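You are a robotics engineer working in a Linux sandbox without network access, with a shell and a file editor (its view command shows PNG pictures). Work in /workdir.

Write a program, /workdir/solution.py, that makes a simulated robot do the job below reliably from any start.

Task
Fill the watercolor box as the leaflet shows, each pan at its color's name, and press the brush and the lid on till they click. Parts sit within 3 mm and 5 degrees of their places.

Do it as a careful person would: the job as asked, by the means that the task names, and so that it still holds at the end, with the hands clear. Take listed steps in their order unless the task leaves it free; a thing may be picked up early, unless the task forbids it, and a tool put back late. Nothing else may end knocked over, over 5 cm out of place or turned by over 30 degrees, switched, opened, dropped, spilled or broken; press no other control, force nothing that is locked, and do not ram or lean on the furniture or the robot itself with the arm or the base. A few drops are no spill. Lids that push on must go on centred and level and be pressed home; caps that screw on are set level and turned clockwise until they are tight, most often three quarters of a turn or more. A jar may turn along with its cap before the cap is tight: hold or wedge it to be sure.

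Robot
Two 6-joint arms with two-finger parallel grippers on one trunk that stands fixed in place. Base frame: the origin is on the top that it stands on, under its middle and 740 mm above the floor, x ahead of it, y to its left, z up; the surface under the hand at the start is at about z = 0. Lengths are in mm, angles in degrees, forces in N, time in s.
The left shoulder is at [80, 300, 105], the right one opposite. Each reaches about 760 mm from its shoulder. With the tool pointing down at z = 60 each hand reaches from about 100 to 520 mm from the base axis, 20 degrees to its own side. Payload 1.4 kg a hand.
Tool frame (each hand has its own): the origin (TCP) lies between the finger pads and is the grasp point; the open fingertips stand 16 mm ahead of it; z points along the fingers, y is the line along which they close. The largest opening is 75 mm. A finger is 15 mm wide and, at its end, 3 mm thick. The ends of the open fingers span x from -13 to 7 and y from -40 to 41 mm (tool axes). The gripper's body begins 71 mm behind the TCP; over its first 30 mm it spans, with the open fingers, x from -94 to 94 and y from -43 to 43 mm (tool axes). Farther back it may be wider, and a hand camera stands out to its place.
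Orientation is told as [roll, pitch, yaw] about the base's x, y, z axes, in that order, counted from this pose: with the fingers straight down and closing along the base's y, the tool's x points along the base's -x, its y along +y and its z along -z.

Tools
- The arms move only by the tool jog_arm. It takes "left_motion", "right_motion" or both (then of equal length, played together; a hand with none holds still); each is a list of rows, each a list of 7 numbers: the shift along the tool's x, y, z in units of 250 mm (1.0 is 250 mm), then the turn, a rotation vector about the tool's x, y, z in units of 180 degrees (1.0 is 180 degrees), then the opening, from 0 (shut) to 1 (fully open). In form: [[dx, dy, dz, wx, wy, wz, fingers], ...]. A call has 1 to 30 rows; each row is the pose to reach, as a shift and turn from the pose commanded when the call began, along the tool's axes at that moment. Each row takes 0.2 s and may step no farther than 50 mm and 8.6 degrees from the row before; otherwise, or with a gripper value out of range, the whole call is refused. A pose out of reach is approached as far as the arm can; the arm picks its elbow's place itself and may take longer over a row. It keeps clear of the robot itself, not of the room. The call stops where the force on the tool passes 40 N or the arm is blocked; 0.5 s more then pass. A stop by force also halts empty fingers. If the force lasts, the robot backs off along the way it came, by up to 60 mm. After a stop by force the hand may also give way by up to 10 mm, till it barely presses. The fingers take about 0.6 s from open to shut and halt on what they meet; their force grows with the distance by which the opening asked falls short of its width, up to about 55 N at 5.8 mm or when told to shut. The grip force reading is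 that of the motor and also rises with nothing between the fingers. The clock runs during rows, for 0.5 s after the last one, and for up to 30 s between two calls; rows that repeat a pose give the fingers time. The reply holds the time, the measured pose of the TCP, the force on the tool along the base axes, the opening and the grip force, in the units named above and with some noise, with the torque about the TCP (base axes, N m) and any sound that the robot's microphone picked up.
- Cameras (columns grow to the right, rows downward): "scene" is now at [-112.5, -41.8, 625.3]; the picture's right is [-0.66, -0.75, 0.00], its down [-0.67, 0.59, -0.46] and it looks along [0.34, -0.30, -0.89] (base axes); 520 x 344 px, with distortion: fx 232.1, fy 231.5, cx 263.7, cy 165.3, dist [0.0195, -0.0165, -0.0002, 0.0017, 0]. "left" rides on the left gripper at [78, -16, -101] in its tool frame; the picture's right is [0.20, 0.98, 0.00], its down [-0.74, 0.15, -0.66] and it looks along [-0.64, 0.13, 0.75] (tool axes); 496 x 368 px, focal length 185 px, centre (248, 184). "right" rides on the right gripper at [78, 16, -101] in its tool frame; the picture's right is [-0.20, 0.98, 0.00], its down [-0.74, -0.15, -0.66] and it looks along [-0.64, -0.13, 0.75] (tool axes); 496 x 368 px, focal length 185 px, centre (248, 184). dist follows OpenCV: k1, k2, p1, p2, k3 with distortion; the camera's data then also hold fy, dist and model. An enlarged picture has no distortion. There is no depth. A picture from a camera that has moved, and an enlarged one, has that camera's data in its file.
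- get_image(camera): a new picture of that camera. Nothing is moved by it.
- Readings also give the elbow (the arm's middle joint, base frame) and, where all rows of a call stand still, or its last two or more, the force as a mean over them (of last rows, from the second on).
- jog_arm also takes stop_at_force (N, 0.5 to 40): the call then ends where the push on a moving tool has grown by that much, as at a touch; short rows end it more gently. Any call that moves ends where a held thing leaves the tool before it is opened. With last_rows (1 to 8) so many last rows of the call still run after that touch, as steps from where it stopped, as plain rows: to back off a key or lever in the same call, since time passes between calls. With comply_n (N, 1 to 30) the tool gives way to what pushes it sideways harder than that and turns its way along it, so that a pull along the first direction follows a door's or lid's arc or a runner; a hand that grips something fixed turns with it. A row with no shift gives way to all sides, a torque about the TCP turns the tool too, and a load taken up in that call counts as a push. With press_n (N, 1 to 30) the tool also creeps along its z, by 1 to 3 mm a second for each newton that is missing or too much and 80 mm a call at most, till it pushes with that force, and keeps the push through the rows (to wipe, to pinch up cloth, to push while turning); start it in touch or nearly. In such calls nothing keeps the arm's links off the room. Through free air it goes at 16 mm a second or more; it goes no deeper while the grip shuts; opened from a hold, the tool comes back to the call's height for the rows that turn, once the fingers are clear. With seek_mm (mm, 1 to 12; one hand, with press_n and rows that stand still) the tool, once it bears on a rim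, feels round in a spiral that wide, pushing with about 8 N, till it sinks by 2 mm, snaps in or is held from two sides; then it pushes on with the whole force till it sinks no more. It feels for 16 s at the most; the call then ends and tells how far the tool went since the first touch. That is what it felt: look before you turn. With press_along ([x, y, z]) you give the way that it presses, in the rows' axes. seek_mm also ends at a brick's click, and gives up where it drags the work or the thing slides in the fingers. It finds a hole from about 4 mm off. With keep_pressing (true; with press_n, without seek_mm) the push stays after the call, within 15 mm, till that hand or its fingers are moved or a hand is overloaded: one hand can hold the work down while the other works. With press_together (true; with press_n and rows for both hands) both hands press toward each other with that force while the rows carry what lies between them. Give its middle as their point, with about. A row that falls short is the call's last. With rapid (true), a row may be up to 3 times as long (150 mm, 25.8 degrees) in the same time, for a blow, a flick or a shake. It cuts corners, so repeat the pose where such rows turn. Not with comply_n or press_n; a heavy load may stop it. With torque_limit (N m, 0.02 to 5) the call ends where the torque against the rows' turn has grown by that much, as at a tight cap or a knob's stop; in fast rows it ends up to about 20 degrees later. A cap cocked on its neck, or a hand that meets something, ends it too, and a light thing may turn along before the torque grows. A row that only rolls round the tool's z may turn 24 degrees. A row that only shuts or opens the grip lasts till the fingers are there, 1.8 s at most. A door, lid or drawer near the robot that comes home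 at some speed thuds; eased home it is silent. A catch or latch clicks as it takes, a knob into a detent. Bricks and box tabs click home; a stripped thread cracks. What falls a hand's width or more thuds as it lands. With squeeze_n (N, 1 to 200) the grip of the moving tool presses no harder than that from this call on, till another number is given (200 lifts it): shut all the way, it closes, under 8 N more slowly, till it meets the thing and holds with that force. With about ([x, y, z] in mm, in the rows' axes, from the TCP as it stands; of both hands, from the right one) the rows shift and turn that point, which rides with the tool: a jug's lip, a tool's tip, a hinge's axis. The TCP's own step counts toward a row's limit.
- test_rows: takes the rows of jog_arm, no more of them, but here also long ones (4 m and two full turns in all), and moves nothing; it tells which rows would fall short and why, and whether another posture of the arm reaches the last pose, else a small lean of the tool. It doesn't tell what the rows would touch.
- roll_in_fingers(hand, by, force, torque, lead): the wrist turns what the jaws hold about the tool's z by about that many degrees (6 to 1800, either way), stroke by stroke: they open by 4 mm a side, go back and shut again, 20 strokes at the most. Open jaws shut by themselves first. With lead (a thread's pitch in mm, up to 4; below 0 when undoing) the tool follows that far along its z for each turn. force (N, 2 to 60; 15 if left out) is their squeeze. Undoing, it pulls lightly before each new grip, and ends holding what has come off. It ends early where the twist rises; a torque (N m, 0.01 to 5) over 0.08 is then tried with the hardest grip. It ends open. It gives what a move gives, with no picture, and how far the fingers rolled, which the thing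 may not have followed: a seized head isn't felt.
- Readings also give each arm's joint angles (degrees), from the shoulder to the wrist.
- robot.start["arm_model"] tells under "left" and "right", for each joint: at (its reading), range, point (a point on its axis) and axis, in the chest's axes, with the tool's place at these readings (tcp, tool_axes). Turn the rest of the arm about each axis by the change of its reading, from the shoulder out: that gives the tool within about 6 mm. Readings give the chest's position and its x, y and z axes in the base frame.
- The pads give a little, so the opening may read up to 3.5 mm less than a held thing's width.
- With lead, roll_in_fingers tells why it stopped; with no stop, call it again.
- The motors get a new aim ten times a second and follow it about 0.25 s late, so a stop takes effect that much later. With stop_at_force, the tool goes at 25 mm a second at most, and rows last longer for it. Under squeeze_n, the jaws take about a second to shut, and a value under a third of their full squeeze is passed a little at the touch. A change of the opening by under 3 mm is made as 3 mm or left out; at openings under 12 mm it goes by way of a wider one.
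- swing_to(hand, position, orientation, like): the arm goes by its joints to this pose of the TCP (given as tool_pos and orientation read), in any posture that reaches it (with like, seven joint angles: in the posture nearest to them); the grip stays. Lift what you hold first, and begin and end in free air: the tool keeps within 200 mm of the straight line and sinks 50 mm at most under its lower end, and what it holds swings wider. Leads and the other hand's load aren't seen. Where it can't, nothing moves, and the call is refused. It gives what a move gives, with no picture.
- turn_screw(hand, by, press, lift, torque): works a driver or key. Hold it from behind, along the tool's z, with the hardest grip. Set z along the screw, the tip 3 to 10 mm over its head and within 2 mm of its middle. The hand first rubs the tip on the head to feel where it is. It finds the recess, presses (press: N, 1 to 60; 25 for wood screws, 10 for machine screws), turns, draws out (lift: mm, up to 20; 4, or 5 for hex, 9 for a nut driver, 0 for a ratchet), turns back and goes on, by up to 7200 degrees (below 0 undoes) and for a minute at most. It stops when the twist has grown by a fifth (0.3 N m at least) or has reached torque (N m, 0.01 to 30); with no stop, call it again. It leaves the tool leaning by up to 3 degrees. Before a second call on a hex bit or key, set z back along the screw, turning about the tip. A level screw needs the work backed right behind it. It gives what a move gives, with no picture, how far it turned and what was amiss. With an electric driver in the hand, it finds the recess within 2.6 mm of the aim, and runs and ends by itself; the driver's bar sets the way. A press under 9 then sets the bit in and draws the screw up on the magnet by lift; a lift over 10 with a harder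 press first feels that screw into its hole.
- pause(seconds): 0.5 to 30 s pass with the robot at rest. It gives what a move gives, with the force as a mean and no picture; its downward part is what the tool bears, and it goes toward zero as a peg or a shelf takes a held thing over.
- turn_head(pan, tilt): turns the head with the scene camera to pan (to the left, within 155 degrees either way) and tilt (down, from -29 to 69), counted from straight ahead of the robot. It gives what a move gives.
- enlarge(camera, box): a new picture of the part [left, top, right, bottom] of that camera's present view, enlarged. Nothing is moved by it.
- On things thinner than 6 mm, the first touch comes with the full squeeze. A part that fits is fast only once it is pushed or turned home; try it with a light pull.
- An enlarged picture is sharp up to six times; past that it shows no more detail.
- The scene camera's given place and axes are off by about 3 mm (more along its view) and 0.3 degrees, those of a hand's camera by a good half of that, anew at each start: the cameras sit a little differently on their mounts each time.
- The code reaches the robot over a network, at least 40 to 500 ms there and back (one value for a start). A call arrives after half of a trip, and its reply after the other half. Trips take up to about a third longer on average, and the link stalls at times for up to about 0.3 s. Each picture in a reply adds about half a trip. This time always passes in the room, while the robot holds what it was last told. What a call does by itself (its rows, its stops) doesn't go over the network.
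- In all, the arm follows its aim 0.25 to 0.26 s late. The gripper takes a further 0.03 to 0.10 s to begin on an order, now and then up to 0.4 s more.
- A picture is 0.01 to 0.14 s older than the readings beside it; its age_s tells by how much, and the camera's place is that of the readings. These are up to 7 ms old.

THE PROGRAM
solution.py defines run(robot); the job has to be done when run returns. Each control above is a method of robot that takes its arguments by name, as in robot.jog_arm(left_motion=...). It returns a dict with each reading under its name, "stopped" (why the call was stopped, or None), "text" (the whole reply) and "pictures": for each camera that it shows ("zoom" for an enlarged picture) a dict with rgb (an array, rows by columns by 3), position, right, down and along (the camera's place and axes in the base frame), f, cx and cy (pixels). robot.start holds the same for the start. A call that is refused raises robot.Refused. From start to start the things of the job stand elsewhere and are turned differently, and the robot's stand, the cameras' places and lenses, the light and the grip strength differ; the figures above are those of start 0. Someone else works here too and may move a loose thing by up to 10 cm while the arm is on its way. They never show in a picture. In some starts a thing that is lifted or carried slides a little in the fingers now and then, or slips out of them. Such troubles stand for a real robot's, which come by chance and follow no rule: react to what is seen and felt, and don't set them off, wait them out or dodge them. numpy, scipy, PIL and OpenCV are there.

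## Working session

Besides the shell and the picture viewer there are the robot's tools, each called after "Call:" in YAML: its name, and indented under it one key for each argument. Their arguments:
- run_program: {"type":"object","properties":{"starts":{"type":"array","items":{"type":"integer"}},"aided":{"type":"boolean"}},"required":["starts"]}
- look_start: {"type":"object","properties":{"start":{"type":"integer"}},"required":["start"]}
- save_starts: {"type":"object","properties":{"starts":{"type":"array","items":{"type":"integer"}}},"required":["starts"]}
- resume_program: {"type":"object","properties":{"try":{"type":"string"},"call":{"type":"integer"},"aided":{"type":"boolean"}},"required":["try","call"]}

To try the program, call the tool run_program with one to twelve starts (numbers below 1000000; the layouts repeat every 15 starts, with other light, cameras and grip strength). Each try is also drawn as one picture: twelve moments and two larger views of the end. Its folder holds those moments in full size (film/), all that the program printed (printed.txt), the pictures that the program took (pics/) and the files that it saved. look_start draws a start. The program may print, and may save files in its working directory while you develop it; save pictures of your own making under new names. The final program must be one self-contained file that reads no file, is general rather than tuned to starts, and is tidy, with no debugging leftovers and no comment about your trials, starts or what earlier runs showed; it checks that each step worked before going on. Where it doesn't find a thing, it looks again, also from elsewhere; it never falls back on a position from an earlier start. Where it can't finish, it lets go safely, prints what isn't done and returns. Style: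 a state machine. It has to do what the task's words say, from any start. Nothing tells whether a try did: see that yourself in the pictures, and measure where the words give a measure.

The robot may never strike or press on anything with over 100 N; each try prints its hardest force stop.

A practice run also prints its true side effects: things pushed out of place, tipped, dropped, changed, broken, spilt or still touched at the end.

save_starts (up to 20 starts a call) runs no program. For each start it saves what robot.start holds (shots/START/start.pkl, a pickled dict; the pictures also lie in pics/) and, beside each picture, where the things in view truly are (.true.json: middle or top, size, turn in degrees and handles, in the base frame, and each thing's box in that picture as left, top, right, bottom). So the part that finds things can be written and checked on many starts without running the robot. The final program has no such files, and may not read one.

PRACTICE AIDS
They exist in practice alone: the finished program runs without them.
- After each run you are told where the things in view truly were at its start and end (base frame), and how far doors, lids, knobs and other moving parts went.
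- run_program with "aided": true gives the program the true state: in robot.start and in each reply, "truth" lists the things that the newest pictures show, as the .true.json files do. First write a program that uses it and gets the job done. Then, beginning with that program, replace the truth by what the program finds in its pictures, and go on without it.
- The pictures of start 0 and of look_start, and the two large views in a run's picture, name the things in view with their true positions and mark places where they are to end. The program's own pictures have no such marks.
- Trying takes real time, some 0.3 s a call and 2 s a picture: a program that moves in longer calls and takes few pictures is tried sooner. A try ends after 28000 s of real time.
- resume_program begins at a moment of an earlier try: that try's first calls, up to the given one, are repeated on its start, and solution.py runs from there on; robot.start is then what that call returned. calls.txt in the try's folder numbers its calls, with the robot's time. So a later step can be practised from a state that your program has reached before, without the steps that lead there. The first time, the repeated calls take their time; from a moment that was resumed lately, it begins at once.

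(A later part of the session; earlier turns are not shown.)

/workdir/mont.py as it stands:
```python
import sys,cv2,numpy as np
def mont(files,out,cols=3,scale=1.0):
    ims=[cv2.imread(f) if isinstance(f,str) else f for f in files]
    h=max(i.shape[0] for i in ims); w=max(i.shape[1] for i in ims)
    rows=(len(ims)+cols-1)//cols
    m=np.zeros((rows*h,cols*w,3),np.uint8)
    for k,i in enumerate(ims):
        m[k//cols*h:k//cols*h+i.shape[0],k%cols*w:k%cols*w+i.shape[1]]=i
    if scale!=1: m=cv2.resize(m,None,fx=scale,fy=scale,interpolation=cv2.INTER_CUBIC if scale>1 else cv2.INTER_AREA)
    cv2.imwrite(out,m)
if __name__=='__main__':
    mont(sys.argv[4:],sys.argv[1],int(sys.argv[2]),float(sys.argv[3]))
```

```bash
cd /workdir; wc -l src/*.py; cat src/p9_job.py
```

```text
   193 src/p1_geometry.py
   114 src/p2_pictures.py
   162 src/p3_things.py
   258 src/p4_outlines.py
   190 src/p4b_finding.py
   224 src/p5_arm.py
   182 src/p6_planner.py
   352 src/p7_bench.py
   180 src/p8_plans.py
   447 src/p9_job.py
  2302 total
# ---------------------------------------------------------------------------------------------
# The job
# ---------------------------------------------------------------------------------------------

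class Job:
    """The state machine. Each state is a method that returns the next one, or None at the end."""

    TRIES = 8  # troubles with one part before it is given up
    STROKES = 14  # of the fingertips on a lid that lies too far off
    STEPS = 450  # states before the whole job is given up

    def __init__(self, robot):
        self.bench = Bench(Listener(robot))
        self.part = self.plan = self.arm = None  # what is being worked on, how and by which arm
        self.frame = None  # the tray's pose as the working arm's camera last saw it
        self.strokes = 0
        self.shoved = False  # the leaflet has been pushed back
        self.postponed = set()  # parts that no hand gets at until something else has been moved

    def run(self):
        state = self.survey
        for _ in range(self.STEPS):
            try:
                state = state()
            except (Trouble, ValueError, self.bench.robot.Refused) as trouble:
                print(f"{self.part.name if self.part else 'survey'}: {trouble}")
                state = self.recover
            if state is None:
                break
        self.finish()

    # States: finding and planning

    def survey(self):
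        """Look at the bench, once before the arms move and once when they are out of the way."""
        bench, things = self.bench, [self.bench.tray, *self.bench.parts]
        for _ in range(2):
            picture = bench.overview()
            bench.find_leaflet()
            for thing in things:
                thing.lost = True
            bench.search(*picture)
            for arm in bench.arms:
                arm.find_fingertips()
                bench.park(arm)
        for thing in things:
            thing.lost = thing.pose is None
        if any(thing.lost for thing in things):
            bench.find(*things)
        return self.choose

    def choose(self):
        latched = self.bench.latched()
        for part in latched[self.bench.robot.catches:]:
            part.done = False  # its catch was heard to let go
        left = [part for part in self.bench.parts if not part.done]
        self.part = next((part for part in left
                          if part.tries < self.TRIES and part not in self.postponed), None)
        if self.part is None or self.part.kind == "lid" and len(left) > 1:
            return None
        propped = self.bench.leaflet.pose[2, 3] > 15  # its foot lies on something
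        if self.part.pose is None and not self.shoved and (propped or self.part.tries > 3):
            return self.shove
        return self.find if self.part.lost or self.bench.tray.lost else self.prepare

    def find(self):
        if not self.bench.find(self.bench.tray, self.part):
            self.part.missed.clear()
            self.part.tries += 2
            raise Trouble("it, or the tray, is nowhere to be seen")
        return self.prepare

    def prepare(self):
        """Choose the hand and the grip. A tray that lies awkwardly is drawn nearer first.

        If the lid will need the tray's place, that is done before the brush is in the way.
        """
        bench, tray, lid = self.bench, self.bench.tray, self.bench.parts[-1]
        self.plan = plan_to_seat(bench, self.part, self.arm)
        if (self.plan is None and self.part is lid and self.strokes < self.STROKES
                and plan_to_pull(bench, lid) is not None):
            return self.drag
        awkward = self.plan is None or self.part is not lid and stretch_to(tray.pose) > 400
        if self.part.kind == "brush" and lid.pose is not None:
            awkward |= stretch_to(lid.pose) > 570
        if awkward and tray.tries + tray.moves < 7:
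            drawing = plan_to_draw_in(bench, self.arm)
            if drawing is not None:
                self.part, self.plan = tray, drawing
        if self.plan is None:
            self.postponed.add(self.part)
            close_by = gaps(self.part.middle, 0, blocks_of("leaflet", bench.leaflet.pose)) < 35
            return self.shove if close_by and not self.shoved else self.choose
        self.arm, taught = self.plan.arm, self.plan.arm.taught
        bench.take(self.arm)
        return self.reach if taught else self.choose

    # States: taking a thing

    def reach(self):
        """Bring the open hand over the thing and measure where that lies."""
        bench, arm, part, plan = self.bench, self.arm, self.part, self.plan
        planned = part.pose
        tool = planned @ plan.twin @ plan.grip.tool
        lookout = approach(tool, part.kind)[0]
        part.barred.append((arm.hand, tool))  # should there be no way, or nothing show from there
        if not bench.go(arm, [arm.posture_for(lookout)], plan.grip.width + 14):
            raise Trouble("there is no free way to it")
        if np.linalg.norm((arm.pose - lookout)[:3, 3]) > 10:
            arm.slide(lookout, step=7)
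        arm.find_fingertips()
        self.check_place(arm)
        part.barred.pop()
        off = motion_of(inverse(planned) @ part.pose)
        return self.grasp if np.linalg.norm(off[:3]) < 7 and abs(off[5]) < 10 else self.choose

    def grasp(self):
        arm, part, plan = self.arm, self.part, self.plan
        tool = part.pose @ plan.twin @ plan.grip.tool
        if arm.arrive(approach(tool, part.kind)[1], 2.5) > 5 or arm.arrive(tool, 1.7) > 4:
            part.barred.append((arm.hand, tool))
            raise Trouble("the fingers did not get down beside it")
        arm.set_fingers(0, squeeze_n=40 if part.kind in POCKETS else 55)
        arm.load, arm.held = part, inverse(plan.grip.tool)
        self.check_hold()
        if part.kind == "tray":
            return self.draw_in
        self.bench.see_load(arm, plan)
        arm.slide(*approach(arm.pose, part.kind)[::-1])
        self.check_hold()
        return self.carry

    def carry(self):
        bench, arm, part = self.bench, self.arm, self.part
        self.frame = bench.tray.pose
        if not bench.go(arm, [arm.posture_for(approach(self.tool_at(np.eye(4)), part.kind)[0])]):
            raise Trouble("there is no free way to carry it")
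        self.measure(learn=True)
        arm.slide(approach(self.tool_at(np.eye(4)), part.kind)[1])
        if self.plan.spot is not None:
            return self.set_down
        return {"brush": self.clip, "lid": self.close}.get(part.kind, self.insert)

    def set_down(self):
        self.arm.slide(self.tool_at(shift(z=-1.5)), step=6)
        self.let_go()
        self.part.moves += 1
        self.bench.put(self.part, self.plan.spot)
        self.bench.see(self.arm, self.part)
        return self.choose

    # States: seating a part

    def insert(self):
        """Lower a part into its pocket; if it rests on the rim, dip it in by a corner."""
        arm, part = self.arm, self.part
        way = np.array([shift(z=z) for z in np.linspace(DECK - FLOOR + 2.5, -2, 5)])
        for attempt in range(5):
            if attempt:
                arm.slide(shift(z=7) @ arm.pose)
                ways = [corner_first(part.kind, heading) for heading in (45, 135, 225, 315)]
                room, balls = self.bench.room(arm, part), hand_balls(arm.hand, round(arm.width + 1))
                ways.sort(key=lambda way: -room.left_at(
                    arm.posture_for(self.tool_at(way[::3])), balls).min())
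                way = ways[(attempt - 1) % 2]
            self.align(way[0])
            arm.trace(self.tool_at(way))
            if self.measure()[2] < 3.6:
                return self.release
        raise Trouble("it does not go into its pocket")

    def clip(self):
        """Lower the brush into its clips and press it till it clicks."""
        for along in (0, 0, 1, -1):
            self.align(shift(along, 0, 14))
            self.arm.slide(self.tool_at(shift(along, 0, 2)), step=2.5)
            if self.measure()[2] < 4.5:
                for force in (12, 18):
                    self.press(self.tool_at(shift(along, 0, -0.5)), force)
                if not self.clicked() and self.measure()[2] < 3.5:
                    return self.tamp
            if self.clicked() or self.lift(8):
                return self.release
        raise Trouble("it does not go down into its clips")

    def tamp(self):
        """Leave the brush lying in its clips, and press on its back with the shut fingertips."""
        bench, arm, part, plan = self.bench, self.arm, self.part, self.plan
        self.let_go()
        part.pose = bench.tray.pose @ part.seat
        arm.set_fingers(0)
        tool = plan.goal_twin @ shift(z=BRUSH_RADIUS) @ DOWN @ shift(z=-FINGER_REACH)
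        for force in (12, 18, 24):
            for _ in range(2):
                arm.arrive(shift(z=6) @ self.frame @ part.seat @ tool, 0.8)
                self.frame = self.tray_frame()
            arm.slide(self.frame @ part.seat @ tool, step=2.5)
            self.press(self.frame @ part.seat @ tool, force)
            part.done = self.clicked()
            if part.done:
                self.back_off()
                return self.choose
        raise Trouble("it does not click into its clips")

    def close(self):
        """Set the lid on the tray and press it home."""
        arm = self.arm
        for attempt in range(4):
            self.align(shift(z=22))
            self.align(shift(z=10))
            arm.slide(self.tool_at(shift(z=2)), step=2.5)
            self.press(self.tool_at(np.eye(4)), 22)
            if not self.clicked():
                arm.play([arm.read_pose] * 3, press_n=20, seek_mm=4 + attempt,
                         press_along=(-arm.pose[2, :3]).tolist())
            if self.clicked() or self.lift(15):
                return self.release
        raise Trouble("it does not click shut")

    def release(self):
        self.let_go()
        self.part.pose = self.bench.tray.pose @ self.part.seat
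        self.part.done = self.part.kind in LATCHED
        return self.choose if self.part.done else self.check

    def check(self):
        """Look whether the part sits in its pocket; in doubt, also from elsewhere."""
        bench, arm, part = self.bench, self.arm, self.part
        for rolls in (None, (40, -40, 0)):
            if rolls is not None:
                bench.go(arm, vantages(bench.room(arm), part.middle, 70, rolls), OPENING)
            fit = bench.see_seated(arm, part)
            if (fit is not None and fit.share > 0.5 and apart(fit.pose, np.eye(4)) < 2.7
                    and fit.pose[2, 3] < 3.5 and tilt_of(fit.pose) < 5):
                part.done = True
                return self.choose
        if fit is None:
            part.done = bench.tray.lost = True
            raise Trouble("the tray does not show")
        pose = part.pose @ fit.pose
        part.pose, part.lost = levelled(pose, pose[2, 3]), fit.share <= 0.5
        raise Trouble("it does not sit in its place")

    # States: bringing things within reach

    def shove(self):
        """Push the leaflet back a little, since the part may lie under its edge."""
        bench, stroke = self.bench, plan_to_shove(self.bench)
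        self.shoved = True
        if stroke is None:
            return self.choose
        self.point_at(stroke)
        arm, pushed = stroke.arm, shift(*stroke.way) @ stroke.tool
        arm.arrive(stroke.tool, 3)
        arm.slide(pushed, step=4)
        bench.leaflet.pose = shift(*stroke.way / 2) @ levelled(bench.leaflet.pose)
        arm.slide(shift(z=15) @ stroke.tool)
        bench.park(arm)
        bench.overview()
        bench.leaflet_merit = 0.3
        bench.find_leaflet()
        self.postponed.clear()
        return self.choose

    def draw_in(self):
        """Slide the tray, which is held by an end stop, toward the robot."""
        arm, tray = self.arm, self.bench.tray
        tray.moves, tray.lost = tray.moves + 1, True
        arm.slide(shift(*(self.plan.spot - tray.pose)[:3, 3]) @ arm.pose, step=8)
        self.bench.put(tray, levelled(arm.load_pose))
        self.let_go()
        self.bench.tray_is_rough = True
        self.check_place(arm)
        return self.choose

    def drag(self):
        """Pull the lid nearer with the shut fingertips, after a look from where they start."""
        bench, lid = self.bench, self.part
        for looked in (False, True):
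            stroke = plan_to_pull(bench, lid)
            if stroke is None:
                raise Trouble("no hand gets at it")
            arm = stroke.arm
            self.point_at(stroke)
            if not looked:
                arm.rest()
                bench.see(arm, lid) or bench.see(arm, lid, 35)
        arm.arrive(shift(z=12) @ stroke.tool, 3)
        self.strokes += 1
        lid.lost, lid.missed = True, []
        lid.barred.append((arm.hand, stroke.tool))  # should the lid stay where it is
        arm.play(stroke.rows())
        self.back_off()
        return self.choose

    # States: troubles

    def recover(self):
        """Get the hands free. What is still held is taken elsewhere."""
        arm, part = self.arm, self.part
        if part is None:
            return None
        part.tries += 1
        if part.tries > 2 * self.TRIES:
            return None
        if arm is not None and arm.load is not None:
            if self.clicked():
                return self.release
            if self.holding() and part.kind != "tray":
                return self.reroute
            part.lost, arm.load = True, None
            arm.set_fingers(arm.width + 8)
        self.back_off()
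        return self.choose

    def reroute(self):
        """Choose a new goal for the held part: its seat if the tray was moved, else the table."""
        bench, arm, part = self.bench, self.arm, self.part
        self.back_off()
        spots = [None] if bench.tray.lost and bench.find(bench.tray) else []
        room, balls = bench.room(arm, part), hand_balls(arm.hand, round(arm.width + 5))
        places = resting_places(bench, part, [arm])
        if self.plan.spot is not None:
            places.sort(key=lambda place: apart(place, self.plan.spot) < 30)
        for spot in spots + places + [shift(z=4) @ place for place in places]:
            goal = bench.tray.pose @ part.seat if spot is None else spot
            tools = goal @ twins(part.kind) @ inverse(arm.held)
            costs = room.cost_of(np.array([tools, *approach(tools, part.kind)]), balls, 0.3)
            if costs.min() < np.inf:
                self.plan.spot, self.plan.goal_twin = spot, twins(part.kind)[costs.argmin()]
                return self.carry
        return None

    def finish(self):
        """Let go of anything that is still held, get the hands clear and tell what is not done."""
        arm = self.arm
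        try:
            if arm is not None and arm.load is not None:
                down = shift(z=-arm.load_pose[2, 3]) @ arm.read_pose
                arm.play(between(arm.read_pose, down, 5), stop_at_force=15)
                self.let_go()
            self.bench.park(*self.bench.arms)
        except (Trouble, ValueError, self.bench.robot.Refused) as trouble:
            print(f"the hands could not be parked: {trouble}")
        left = [part.name for part in self.bench.parts if not part.done]
        print("Not done: " + ", ".join(left) if left else "The box is filled and closed.")

    # What the states share

    def holding(self):
        return abs(self.arm.width + 1 - self.plan.grip.width) < 4

    def check_hold(self):
        if not self.holding():
            raise Trouble("the fingers do not hold it")

    def check_place(self, arm):
        """Measure the thing from where the hand is; if it is gone, look around for it."""
        bench, part = self.bench, self.part
        if not (bench.see(arm, part) or bench.see(arm, part, 35)):
            part.lost = True
            if part is not bench.tray:
                part.missed.append(part.pose)
                bench.search(*bench.hand_picture(arm))
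            raise Trouble("it is not where it was")

    def point_at(self, stroke):
        """Bring the shut fingers over the start of a stroke."""
        self.arm = arm = stroke.arm
        self.bench.take(arm)
        arm.set_fingers(0)
        if not self.bench.go(arm, [arm.posture_for(stroke.hover)]):
            self.part.barred.append((arm.hand, stroke.tool))
            raise Trouble("there is no free way for the fingertips")

    def tool_at(self, offset):
        """The tool's pose that puts the part at this offset from its goal."""
        goal = self.frame @ self.part.seat if self.plan.spot is None else self.plan.spot
        return goal @ offset @ self.plan.goal_twin @ inverse(self.arm.held)

    def tray_frame(self, learn=False):
        frame = self.bench.see_tray(self.arm, learn)
        if frame is None:
            self.bench.tray.lost = True
            raise Trouble("the tray does not show")
        return frame

    def measure(self, learn=False, load=True):
        """Look at the tray and at the held part; gives the part's offset from its goal."""
        bench, arm, seating = self.bench, self.arm, self.plan.spot is None
        self.check_hold()
        if seating:
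            self.frame = self.tray_frame(learn)
        if load and not bench.see_load(arm, self.plan) and seating and self.part.kind == "pan":
            raise Trouble("it does not show in the fingers")
        twin = self.plan.goal_twin
        return motion_of(twin @ inverse(self.tool_at(np.eye(4)) @ arm.held)
                         @ arm.load_pose @ inverse(twin))

    def align(self, offset):
        """Bring the part to this offset from its goal, look by look."""
        for look in range(4):
            self.arm.slide(self.tool_at(offset))
            off = self.measure(load=look == 0) - motion_of(offset)
            if abs(off[:2]).max() < 0.35 and abs(off[2]) < 2 and abs(off[5]) < 0.45:
                break

    def clicked(self):
        """Whether a catch has taken the part that is being worked on."""
        return (self.part.kind in LATCHED
                and self.bench.robot.catches > len(self.bench.latched()))

    def press(self, tool, force):
        """Unless the part has clicked, push down with the tool at this pose and ease off.

        A slight push is kept up, since a catch lets go again at a slight pull.
        """
        if not self.clicked():
            pushes = force * np.r_[np.linspace(0, 1, 9), 1, 1, 0.6, 0.3, 0.1]
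            self.arm.play(self.arm.bearing([tool] * len(pushes), np.outer(pushes, (0, 0, -1))))

    def lift(self, height):
        """Lift the part for another try. Should it click only now, set it back and tell so."""
        down = self.arm.pose
        self.arm.slide(shift(z=height) @ down)
        if self.clicked():
            self.arm.slide(down)
        return self.clicked()

    def let_go(self):
        arm, tight = self.arm, self.plan.spot is None and self.part.kind != "lid"
        arm.set_fingers(arm.width + (5 if tight else 12))
        arm.load = None
        self.postponed.clear()
        arm.slide(*approach(arm.pose, self.part.kind)[::-1])

    def back_off(self):
        """Lift each hand that is down among the things."""
        for arm in self.bench.arms:
            low = 75 - (arm.pose if arm.load is None else arm.load_pose @ shift(z=20))[2, 3]
            if low > 0:
                up = shift(z=min(low, 25)) @ arm.read_pose
                arm.play(between(arm.read_pose, up, 10) + between(up, up @ shift(z=-20), 10))


def run(robot):
    Job(robot).run()
```

```bash
cd /workdir; cat dev/x13.py; cat dev/log.py; cat dev/mk.py; cat dev/lib.py
```

```text
def SETUP(job):
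    def survey():
        b=job.bench; arm=b.arms[1]
        arm.play(between(arm.read_pose,shift(z=60)@arm.read_pose,10),75)
        b.leaflet.pose=flat(607,141,10); b.park(*b.arms)
        pic=b.overview(); b.find_leaflet()
        for p in b.parts[:-2]: p.done=True; p.lost=False
        b.search(*pic)
        return job.choose
    job.survey=survey
import pickle,time,traceback,sys
np.set_printoptions(suppress=True,linewidth=200,precision=1)
KEY={'vial':'amber vial','cup':'steel water cup','dish':'square mixing dish','brush':'travel brush','lid':'clear lid','tray':'watercolor tray','leaflet':'leaflet','rest':'brush rest'}
LOG=open('log.txt','w',buffering=1); DATA=[]; ST={'t':0,'n':0,'truth':{},'view':None,'t0':time.time(),'limit':3300}
def log(*a): print('%4d %5.0f'%(ST['n'],ST['t']),*a,file=LOG)
def pack(v): return (cv2.imencode('.jpg',v.rgb,[1,95])[1],(v.focal,*v.middle),v.camera)
class Spy:
    def __init__(s,robot):
        s.r=robot; s.start=dict(robot.start); s.Refused=robot.Refused
        if 'left' not in s.start.get('pictures',{}) or 'scene' not in s.start['pictures']:
            s.start=dict(robot.pause(seconds=0.5)); s.start['pictures']={}; ST['n']+=4
            for c in ('left','right','scene'): r=robot.get_image(camera=c); s.start['pictures'][c]=r['pictures'][c]; s.eat(r)
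        s.eat(s.start)
    def eat(s,r):
        for t in r.get('truth') or []: ST['truth'][t['name']]=t
        ST['t']=r.get('t',ST['t']); ST.update({h:r[h+'_ft_force'] for h in SIDE if h+'_ft_force' in r})
        if r.get('stopped'): log('   STOP',r['stopped'][:110])
        for l in r.get('text','').splitlines():
            if l.startswith('heard'): log('  ',l)
    def __getattr__(s,n):
        def f(**k):
            if time.time()-ST['t0']>ST['limit']: raise KeyError('real time is up')
            ST['n']+=1; r=getattr(s.r,n)(**k); s.eat(r); return r
        return f
def true(name): return ST['truth'].get(KEY.get(name,name+' paint pan'))
def tp(name):
    t=true(name)
    if t: return flat(t['centre'][0],t['centre'][1],t['yaw'],t['centre'][2] if name=='brush' else t['foot_top_z'][0])
def tstr(name):
    t=true(name); return f"true {t['centre']} yaw {t['yaw']} tilt {t['tilt']} z {t['foot_top_z']}" if t else ''
def trel(p):
    return motion_of(inverse(tp('tray')@p.seat)@tp(p.name))[:3] if p.seat is not None and true(p.name) and true('tray') else ''
def ps(p): return 'None' if p is None else '(%.0f,%.0f,%.1f|%.0f)'%(*p[:3,3],yaw_of(p))
def wrapm(cls,name,after=None,before=None):
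    old=getattr(cls,name)
    def f(s,*a,**k):
        b=before(s,*a,**k) if before else None; r=old(s,*a,**k)
        if after: after(s,r,b,*a,**k)
        return r
    setattr(cls,name,f)
STATES='survey choose find prepare reach grasp carry set_down insert clip close release check draw_in drag recover reroute finish shove tamp stand_up sweep'.split()
_fit=fit_outline; FITS=[]
def fit_outline(*a,**k):
    f=_fit(*a,**k); FITS.append(f); return f
def best():
    f=max(FITS,key=lambda f:f.share) if FITS else None; n=len(FITS); FITS.clear(); return '%.2f/%.2f/%d'%(f.share,f.sight,n) if f else '-'
def clear(*a,**k): FITS.clear()
for n in [n for n in STATES if hasattr(Job,n)]:
    wrapm(Job,n,before=lambda s,n=n:log(n.upper(),s.part.name if s.part else '',s.arm.hand if s.arm else ''))
def after_look(s,v,b,*a,**k): ST['view']=v; DATA.append((ST['n'],s.hand,pack(v),s.pose,s.width,s.held if s.load else None,{n:tp(n) for n in (ST['job'].part.name if ST['job'].part else 'lid','tray')}))
wrapm(Arm,'look',after_look)
wrapm(Arm,'find_fingertips',lambda s,r,b:FITS and log('  tips',s.hand,best(),motion_of(s.mount@inverse(s.told_mount))[:3]),clear)
wrapm(Bench,'overview',lambda s,r,b:DATA.append((ST['n'],'scene',pack(r[0]),{a.hand:a.joints for a in s.arms},dict(ST['truth']))))
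wrapm(Bench,'find_leaflet',lambda s,r,b:log('  leaflet',ps(s.leaflet.pose),'%.2f tilt %.0f'%(s.leaflet_merit,tilt_of(s.leaflet.pose)),tstr('leaflet')))
wrapm(Bench,'search',lambda s,r,b,*a:log('  search',*[t.name[:4]+(':?' if t.lost else ':%.0f'%apart(t.pose,tp(t.name)) if true(t.name) else ps(t.pose)) for t in b]),lambda s,*a:[t for t in (s.tray,*s.parts) if t.lost])
wrapm(Bench,'see_tray',lambda s,r,b,*a,**k:log('  tray',best(),None if r is None else motion_of(inverse(b)@r)),lambda s,*a,**k:(clear(),s.tray.pose)[1])
wrapm(Bench,'see',lambda s,r,b,arm,t,*a:log('  see',r,best(),ps(b),ps(t.pose),tstr(t.name)),lambda s,arm,t,*a:(clear(),t.pose)[1])
wrapm(Bench,'see_load',lambda s,r,b,arm,p:log('  load',r,best(),motion_of(p.grip.tool@arm.held),'w %.1f'%arm.width),clear)
wrapm(Bench,'see_seated',lambda s,r,b,arm,p:r and log('  seated %.2f'%r.share,motion_of(r.pose),trel(p),tstr(p.name)))
wrapm(Bench,'go',lambda s,r,b,arm,*a,**k:log('  go',arm.hand,r,arm.joints.round()))
wrapm(Job,'measure',lambda s,r,b,**k:log('  offset',r,'F',ST.get(s.arm.hand),trel(s.part)))
def logplan(f):
    def g(*a):
        p=f(*a)
        if p: log('  plan',p.arm.hand,'cost %.1f'%p.cost,'w',p.grip.width,'lean %.0f'%(180-tilt_of(p.grip.tool)),'tip',carry(p.grip.tool,(0,0,16)),'spot',ps(p.spot),'ASKEW'*bool(p.twin[2,3]))
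        return p
    return g
plan_to_seat,plan_to_draw_in=logplan(plan_to_seat),logplan(plan_to_draw_in)
def logstroke(f):
    def g(bench,*a):
        t=f(bench,*a); lid=bench.parts[-1] if a else bench.leaflet
        if t: log('  stroke',f.__name__,t.way,f'{t.arm.hand} c{t.cost:.1f} at {carry(inverse(lid.pose)@t.tool,(0,0,16))} lean {180-tilt_of(t.tool):.0f} q {t.arm.posture_for(t.tool).round()}',tstr(lid.name))
        return t
    return g
plan_to_pull,plan_to_shove=logstroke(plan_to_pull),logstroke(plan_to_shove)
_print=print
def print(*a,**k):
    if 'file' not in k: log('!!',*a)
    _print(*a,**k)
def run(robot):
    ST['t0']=time.time(); job=ST['job']=Job(Spy(robot))
    try:
        if 'STATE' in globals(): restore(job,pickle.loads(STATE))
        if 'SETUP' in globals(): SETUP(job)
        job.run()
    except Exception: print(traceback.format_exc())
    finally:
        pickle.dump(DATA,open('data.pkl','wb')); pickle.dump(SAVED,open('states.pkl','wb')); _print('real',round(time.time()-ST['t0']),'sim',round(ST['t']))
wrapm(Bench,'take',lambda s,r,b,arm:b or log('  taught',arm.hand,arm.looks,'%.1f'%np.linalg.norm(arm.errors/ERROR_SPREADS),arm.errors),lambda s,arm:arm.taught)
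SAVED={}
def things(b): return [b.tray,b.leaflet,b.rest,*b.parts]
def snapshot(job):
    b=job.bench; import copy
    SAVED[ST['n']]=copy.deepcopy(dict(arms=[{k:v for k,v in vars(a).items() if k not in('robot','load','read_pose','joints','width')} for a in b.arms],things=[vars(t) for t in things(b)],
        bench={k:v for k,v in vars(b).items() if k in('leaflet_merit','tray_is_rough','footholds')},arm=job.arm and job.arm.hand,catches=b.robot.catches))
def restore(job,S):
    b=job.bench
    for o,d in zip(b.arms+things(b)+[b],S['arms']+S['things']+[S['bench']]): vars(o).update(d)
    b.robot.catches=S['catches']; job.arm=next((a for a in b.arms if a.hand==S['arm']),None)
    def survey(): b.overview(); return job.choose
    job.survey=survey
wrapm(Job,'choose',before=snapshot)
import sys,glob,pickle
def extra(f):
    if ':' in f:
        r,n=f.split(':'); return 'STATE=%r'%pickle.dumps(pickle.load(open(f'/workdir/runs/{r}/states.pkl','rb'))[int(n)])
    return open('/workdir/dev/'+f).read()
parts=[open(f).read() for f in sorted(glob.glob('/workdir/src/p*.py'))]+[extra(f) for f in sys.argv[1:]]
open('/workdir/solution.py','w').write('\n\n\n'.join(p.strip('\n') for p in parts)+'\n')
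compile(open('/workdir/solution.py').read(),'solution.py','exec')
import glob,sys,pickle,json,time
sys.path.insert(0,'/workdir')
from mont import mont
for f in sorted(glob.glob('/workdir/src/p*.py')): exec(compile(open(f).read(),f,'exec'))
COLOURS=WARM_ROW+COOL_ROW
np.set_printoptions(suppress=True,linewidth=200,precision=2)
def q6(hand,j):
    s=-SIDE[hand]
    return np.array([s*j[0],j[1],j[3],j[4],s*(j[5]-90),s*j[6]])
def start(s): return pickle.load(open(f'/workdir/shots/{s}/start.pkl','rb'))
def truth(s):
    th={}
    for c in ['scene','left','right']:
        for t in json.load(open(f'/workdir/shots/{s}/pics/000_{c}.true.json'))['things']: th[t['name']]=t
    return th
def loadpic(f):
    p=json.load(open(f[:-4]+'.json')); p['rgb']=cv2.imread(f)[:,:,::-1]; return View.of(p)
def dots(im,px,col=(0,255,0),s=1,r=10):
    for u in px.reshape(-1,2):
        if abs(u).max()<5000: cv2.circle(im,(int((u[0]*s-.5)*16),int((u[1]*s-.5)*16)),r,col,-1,cv2.LINE_AA,4)
    return im
def bgr(v,s=1): return cv2.resize(v.rgb[:,:,::-1],None,fx=s,fy=s,interpolation=cv2.INTER_CUBIC)
def data(run): return pickle.load(open(f'/workdir/runs/{run}/data.pkl','rb'))
def texture(v,pose,xr,yr,s=8,g=2):
    xs=np.arange(xr[0],xr[1],1/s); ys=np.arange(yr[1],yr[0],-1/s)
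    P=np.stack(list(np.meshgrid(xs,ys))+[np.zeros((len(ys),len(xs)))],-1)
    im=np.ascontiguousarray(sample(v.rgb,v.show(carry(pose,P.reshape(-1,3))).reshape(P.shape[:2]+(2,)))[:,:,::-1])
    for x in range(int(np.ceil(xr[0]/g))*g,int(xr[1]),g):
        for y in range(int(np.ceil(yr[0]/g))*g,int(yr[1]),g):
            im[int(round((yr[1]-y)*s))%len(ys),int(round((x-xr[0])*s))%len(xs)]=(0,255,0) if x%(5*g) and y%(5*g) else (255,0,255)
    return im
def overlay(v,outline,pose,s=1):
    p,sh=edge_points(outline,carry(inverse(pose),v.camera[:3,3]))
    return dots(bgr(v,s),v.show(carry(pose,p[sh])),s=s,r=12)
def cover_of(hand,tool,width,blocks=()):
    b=hand_balls(hand,round(width)); return (carry(tool,b[:,:3]),b[:,3]+0.7),blocks
def residuals(v,outline,pose,cover,layer='white',reach=0.8):
    eye=v.camera[:3,3]; p,sh=edge_points(outline,carry(inverse(pose),eye)); P=carry(pose,p)
    px=v.show(P); use=sh&~hidden(eye,P,*cover)&v.holds(px,3)
    al=v.show(carry(pose,p+outline[:,ALONG]*.1))-px; ac=np.c_[al[:,1],-al[:,0]]/np.hypot(*al.T)[:,None]
    sc=v.focal/carry(inverse(v.camera),P)[:,2]
    o,s=edge_offsets(v,layer,px,ac,max(1.5,reach*np.median(sc))); return o/sc,s,use
def sloop(size,nominal,z,step,bright='inside',shows='all',at=(0,0)):
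    o=loop(nominal,(0,0,z),step,bright,shows); o[:,:2]=o[:,:2]*np.array(size)/nominal+at; return o
def tune(make,x0,things,views,layer='white',reaches=(1.5,1,.7,.5,.5),far=330,wts=0.01,fixz=True):
    """things: list of (x,y,yaw,z,[views])"""
    n=len(x0); x=np.r_[x0,np.ravel([t[:3] for t in things])]; xi=x.copy()
    for reach in reaches:
        M=[]
        for k,t in enumerate(things):
            pose=flat(*x[n+3*k:n+3+3*k],t[3]); O=make(x[:n])
            for v,cov in (t[4] if len(t)>4 else views):
                if np.linalg.norm(v.camera[:3,3]-pose[:3,3])>far or not v.holds(v.show(pose[:3,3]),5): continue
                o,s,u=residuals(v,O,pose,cov,layer,reach); u&=s>0.15
                p,_=edge_points(O,carry(inverse(pose),v.camera[:3,3]))
                P=carry(pose,p); px=v.show(P); al=v.show(carry(pose,p+O[:,ALONG]*.1))-px; ac=np.c_[al[:,1],-al[:,0]]/np.hypot(*al.T)[:,None]
                sc=v.focal/carry(inverse(v.camera),P)[:,2]
                M.append((k,v,u,(px+ac*(o*sc)[:,None])[u],ac[u]))
        def f(y):
            O=make(y[:n]); out=[]
            for k,v,u,m,ac in M:
                pose=flat(*y[n+3*k:n+3+3*k],things[k][3]); p,_=edge_points(O[u],carry(inverse(pose),v.camera[:3,3]))
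                out.append(((v.show(carry(pose,p))-m)*ac).sum(1))
            return np.concatenate(out+[(y-xi)*wts])
        r=least_squares(f,x,loss='soft_l1',f_scale=.3,max_nfev=12); x=r.x
    print(len(M),len(r.fun),np.median(abs(r.fun)).round(2),x[:n]); print((x-xi)[n:].reshape(-1,3).round(1).tolist())
    return x
def replay(s,run='007',quiet=False):
    S=start(s); D=data(f'{run}_start{s}')
    class R: start=S
    arm=Arm(R,'right'); th=truth(s); T=flat(*th['watercolor tray']['centre'][:2],th['watercolor tray']['yaw'])
    d=[d for d in D if d[0] in COLOURS][1]; arm.width=d[5]; arm.find_fingertips(View(*d[1][1]))
    def views(d,i):
        arm.joints=d[3]; vs=[View(*x) for x in i]
        for v in vs: v.camera=arm.pose@arm.mount
        return vs
    for d in D:
        if d[0]=='tray':
            v=views(d,[d[1]]); g=v[0].camera@inverse(d[1][2])@d[4]
            f=fit_outline(v,OUTLINES['tray'],g,(20,20,10,3,3,5),4,cover_of('right',arm.pose,75)); arm.learn(f.pose,T,(1,1,.6,.2,.2,.25))
        if d[0] in COLOURS and apart(d[6],d[7])<3:
            v=views(d,d[1])[1:]; O=OUTLINES['pan']
            pl=grid(np.arange(-6,6.1,1),np.arange(-6,6.1,1),(-2,0,2))+(*d[6][:2,3],yaw_of(d[6])); g=flat(*pl[outline_contrast(v[0],O[::2],pl,2).argmax()])
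            f=fit_outline(v,O,g,(5,5,3,1.5,1.5,3),1,cover_of('right',arm.pose,d[5]))
            if not quiet: print(d[0][:4],'%.2f'%f.share,motion_of(inverse(d[6])@f.pose),f.spread)
            arm.learn(f.pose,d[6],(1,1,1,2,2,.6))
    return {d[0]:(views(d,d[1]),cover_of('right',arm.pose,d[5]),d[6]) for d in D if d[0] not in('tray','survey')}
def tune6(make,x0,obs,layer,reaches=(3,2,1.2,.8,.6,.5),wts=0.01):
    """obs: list of (view,pose,cover,spread6); free pose for each picture"""
    n=len(x0); x=np.r_[x0,np.zeros(6*len(obs))]; xi=x.copy(); W=np.r_[np.zeros(n)+wts,np.concatenate([0.5/np.array(o[3],float) for o in obs])]
    for reach in reaches:
        M=[]; O=make(x[:n])
        for k,(v,p0,cov,_) in enumerate(obs):
            pose=p0@nudge(x[n+6*k:n+6+6*k]); o,s,u=residuals(v,O,pose,cov,layer,reach); u&=s>0.15
            p,_=edge_points(O,carry(inverse(pose),v.camera[:3,3]))
            P=carry(pose,p); px=v.show(P); al=v.show(carry(pose,p+O[:,ALONG]*.1))-px; ac=np.c_[al[:,1],-al[:,0]]/np.hypot(*al.T)[:,None]
            sc=v.focal/carry(inverse(v.camera),P)[:,2]
            M.append((k,v,u,(px+ac*(o*sc)[:,None])[u],ac[u]))
        def f(y):
            O=make(y[:n]); out=[]
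            for k,v,u,m,ac in M:
                pose=obs[k][1]@nudge(y[n+6*k:n+6+6*k]); p,_=edge_points(O[u],carry(inverse(pose),v.camera[:3,3]))
                out.append(((v.show(carry(pose,p))-m)*ac).sum(1))
            return np.concatenate(out+[(y-xi)*W])
        r=least_squares(f,x,loss='soft_l1',f_scale=.4,max_nfev=8); x=r.x
    print(len(M),len(r.fun),np.median(abs(r.fun)).round(2),x[:n]); print(x[n:].reshape(-1,6).round(1))
    return x[:n],[o[1]@nudge(m) for o,m in zip(obs,x[n:].reshape(-1,6))]
KEY={'vial':'amber vial','cup':'steel water cup','dish':'square mixing dish','brush':'travel brush','lid':'clear lid','tray':'watercolor tray'}
def tpose(th,name):
    t=th.get(KEY.get(name,name+' paint pan'))
    if t: return flat(t['centre'][0],t['centre'][1],t['yaw'],t['centre'][2] if name=='brush' else t['foot_top_z'][0])
def fake_arms(s,joints=None):
    class R: start=start(s%15)
    arms={h:Arm(R,h) for h in SIDE}
    for h in joints or (): arms[h].joints=joints[h]
    return arms
def surveys(run):
    s=int(run.split('start')[1]); S=[d for d in data(run) if d[0]=='survey']
    return [(View(*d[1]),list(fake_arms(s,d[2]).values())) for d in S],S[-1][3],S[0][4]
def unpack(p): return View(cv2.imdecode(p[0],1),p[1],p[2])
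def looks(run,a,b): return [d for d in data(run) if a<=d[0]<=b and d[1]!='scene']
def sheet(ims,f,cols=3,w=None):
    h=max(i.shape[0] for i in ims); W=max(i.shape[1] for i in ims); rows=(len(ims)+cols-1)//cols
    S=np.zeros((h*rows,W*cols,3),np.uint8)
    for k,i in enumerate(ims): S[k//cols*h:k//cols*h+i.shape[0],k%cols*W:k%cols*W+i.shape[1]]=i
    if w: S=cv2.resize(S,None,fx=w/S.shape[1],fy=w/S.shape[1],interpolation=cv2.INTER_AREA)
    cv2.imwrite('/workdir/pics/'+f,S)
def bench_at(run,call):
    s=int(run.split('start')[1]); S=pickle.load(open(f'/workdir/runs/{run}/states.pkl','rb'))[call]
    class R: start=start(s%15)
    b=Bench(R)
    for o,d in zip(b.arms+[b.tray,b.leaflet,b.rest,*b.parts]+[b],S['arms']+S['things']+[S['bench']]): vars(o).update(d)
    for a in b.arms: a.joints=PARKED.copy()
    ov=[d for d in data(run) if d[1]=='scene' and d[0]<=call]
    if ov: v=unpack(ov[-1][2]); b.overviews=[(v,past_robot(v,list(fake_arms(s,ov[-1][3]).values())))]
    return b
def part(b,n): return next(p for p in b.parts if p.name==n)
```

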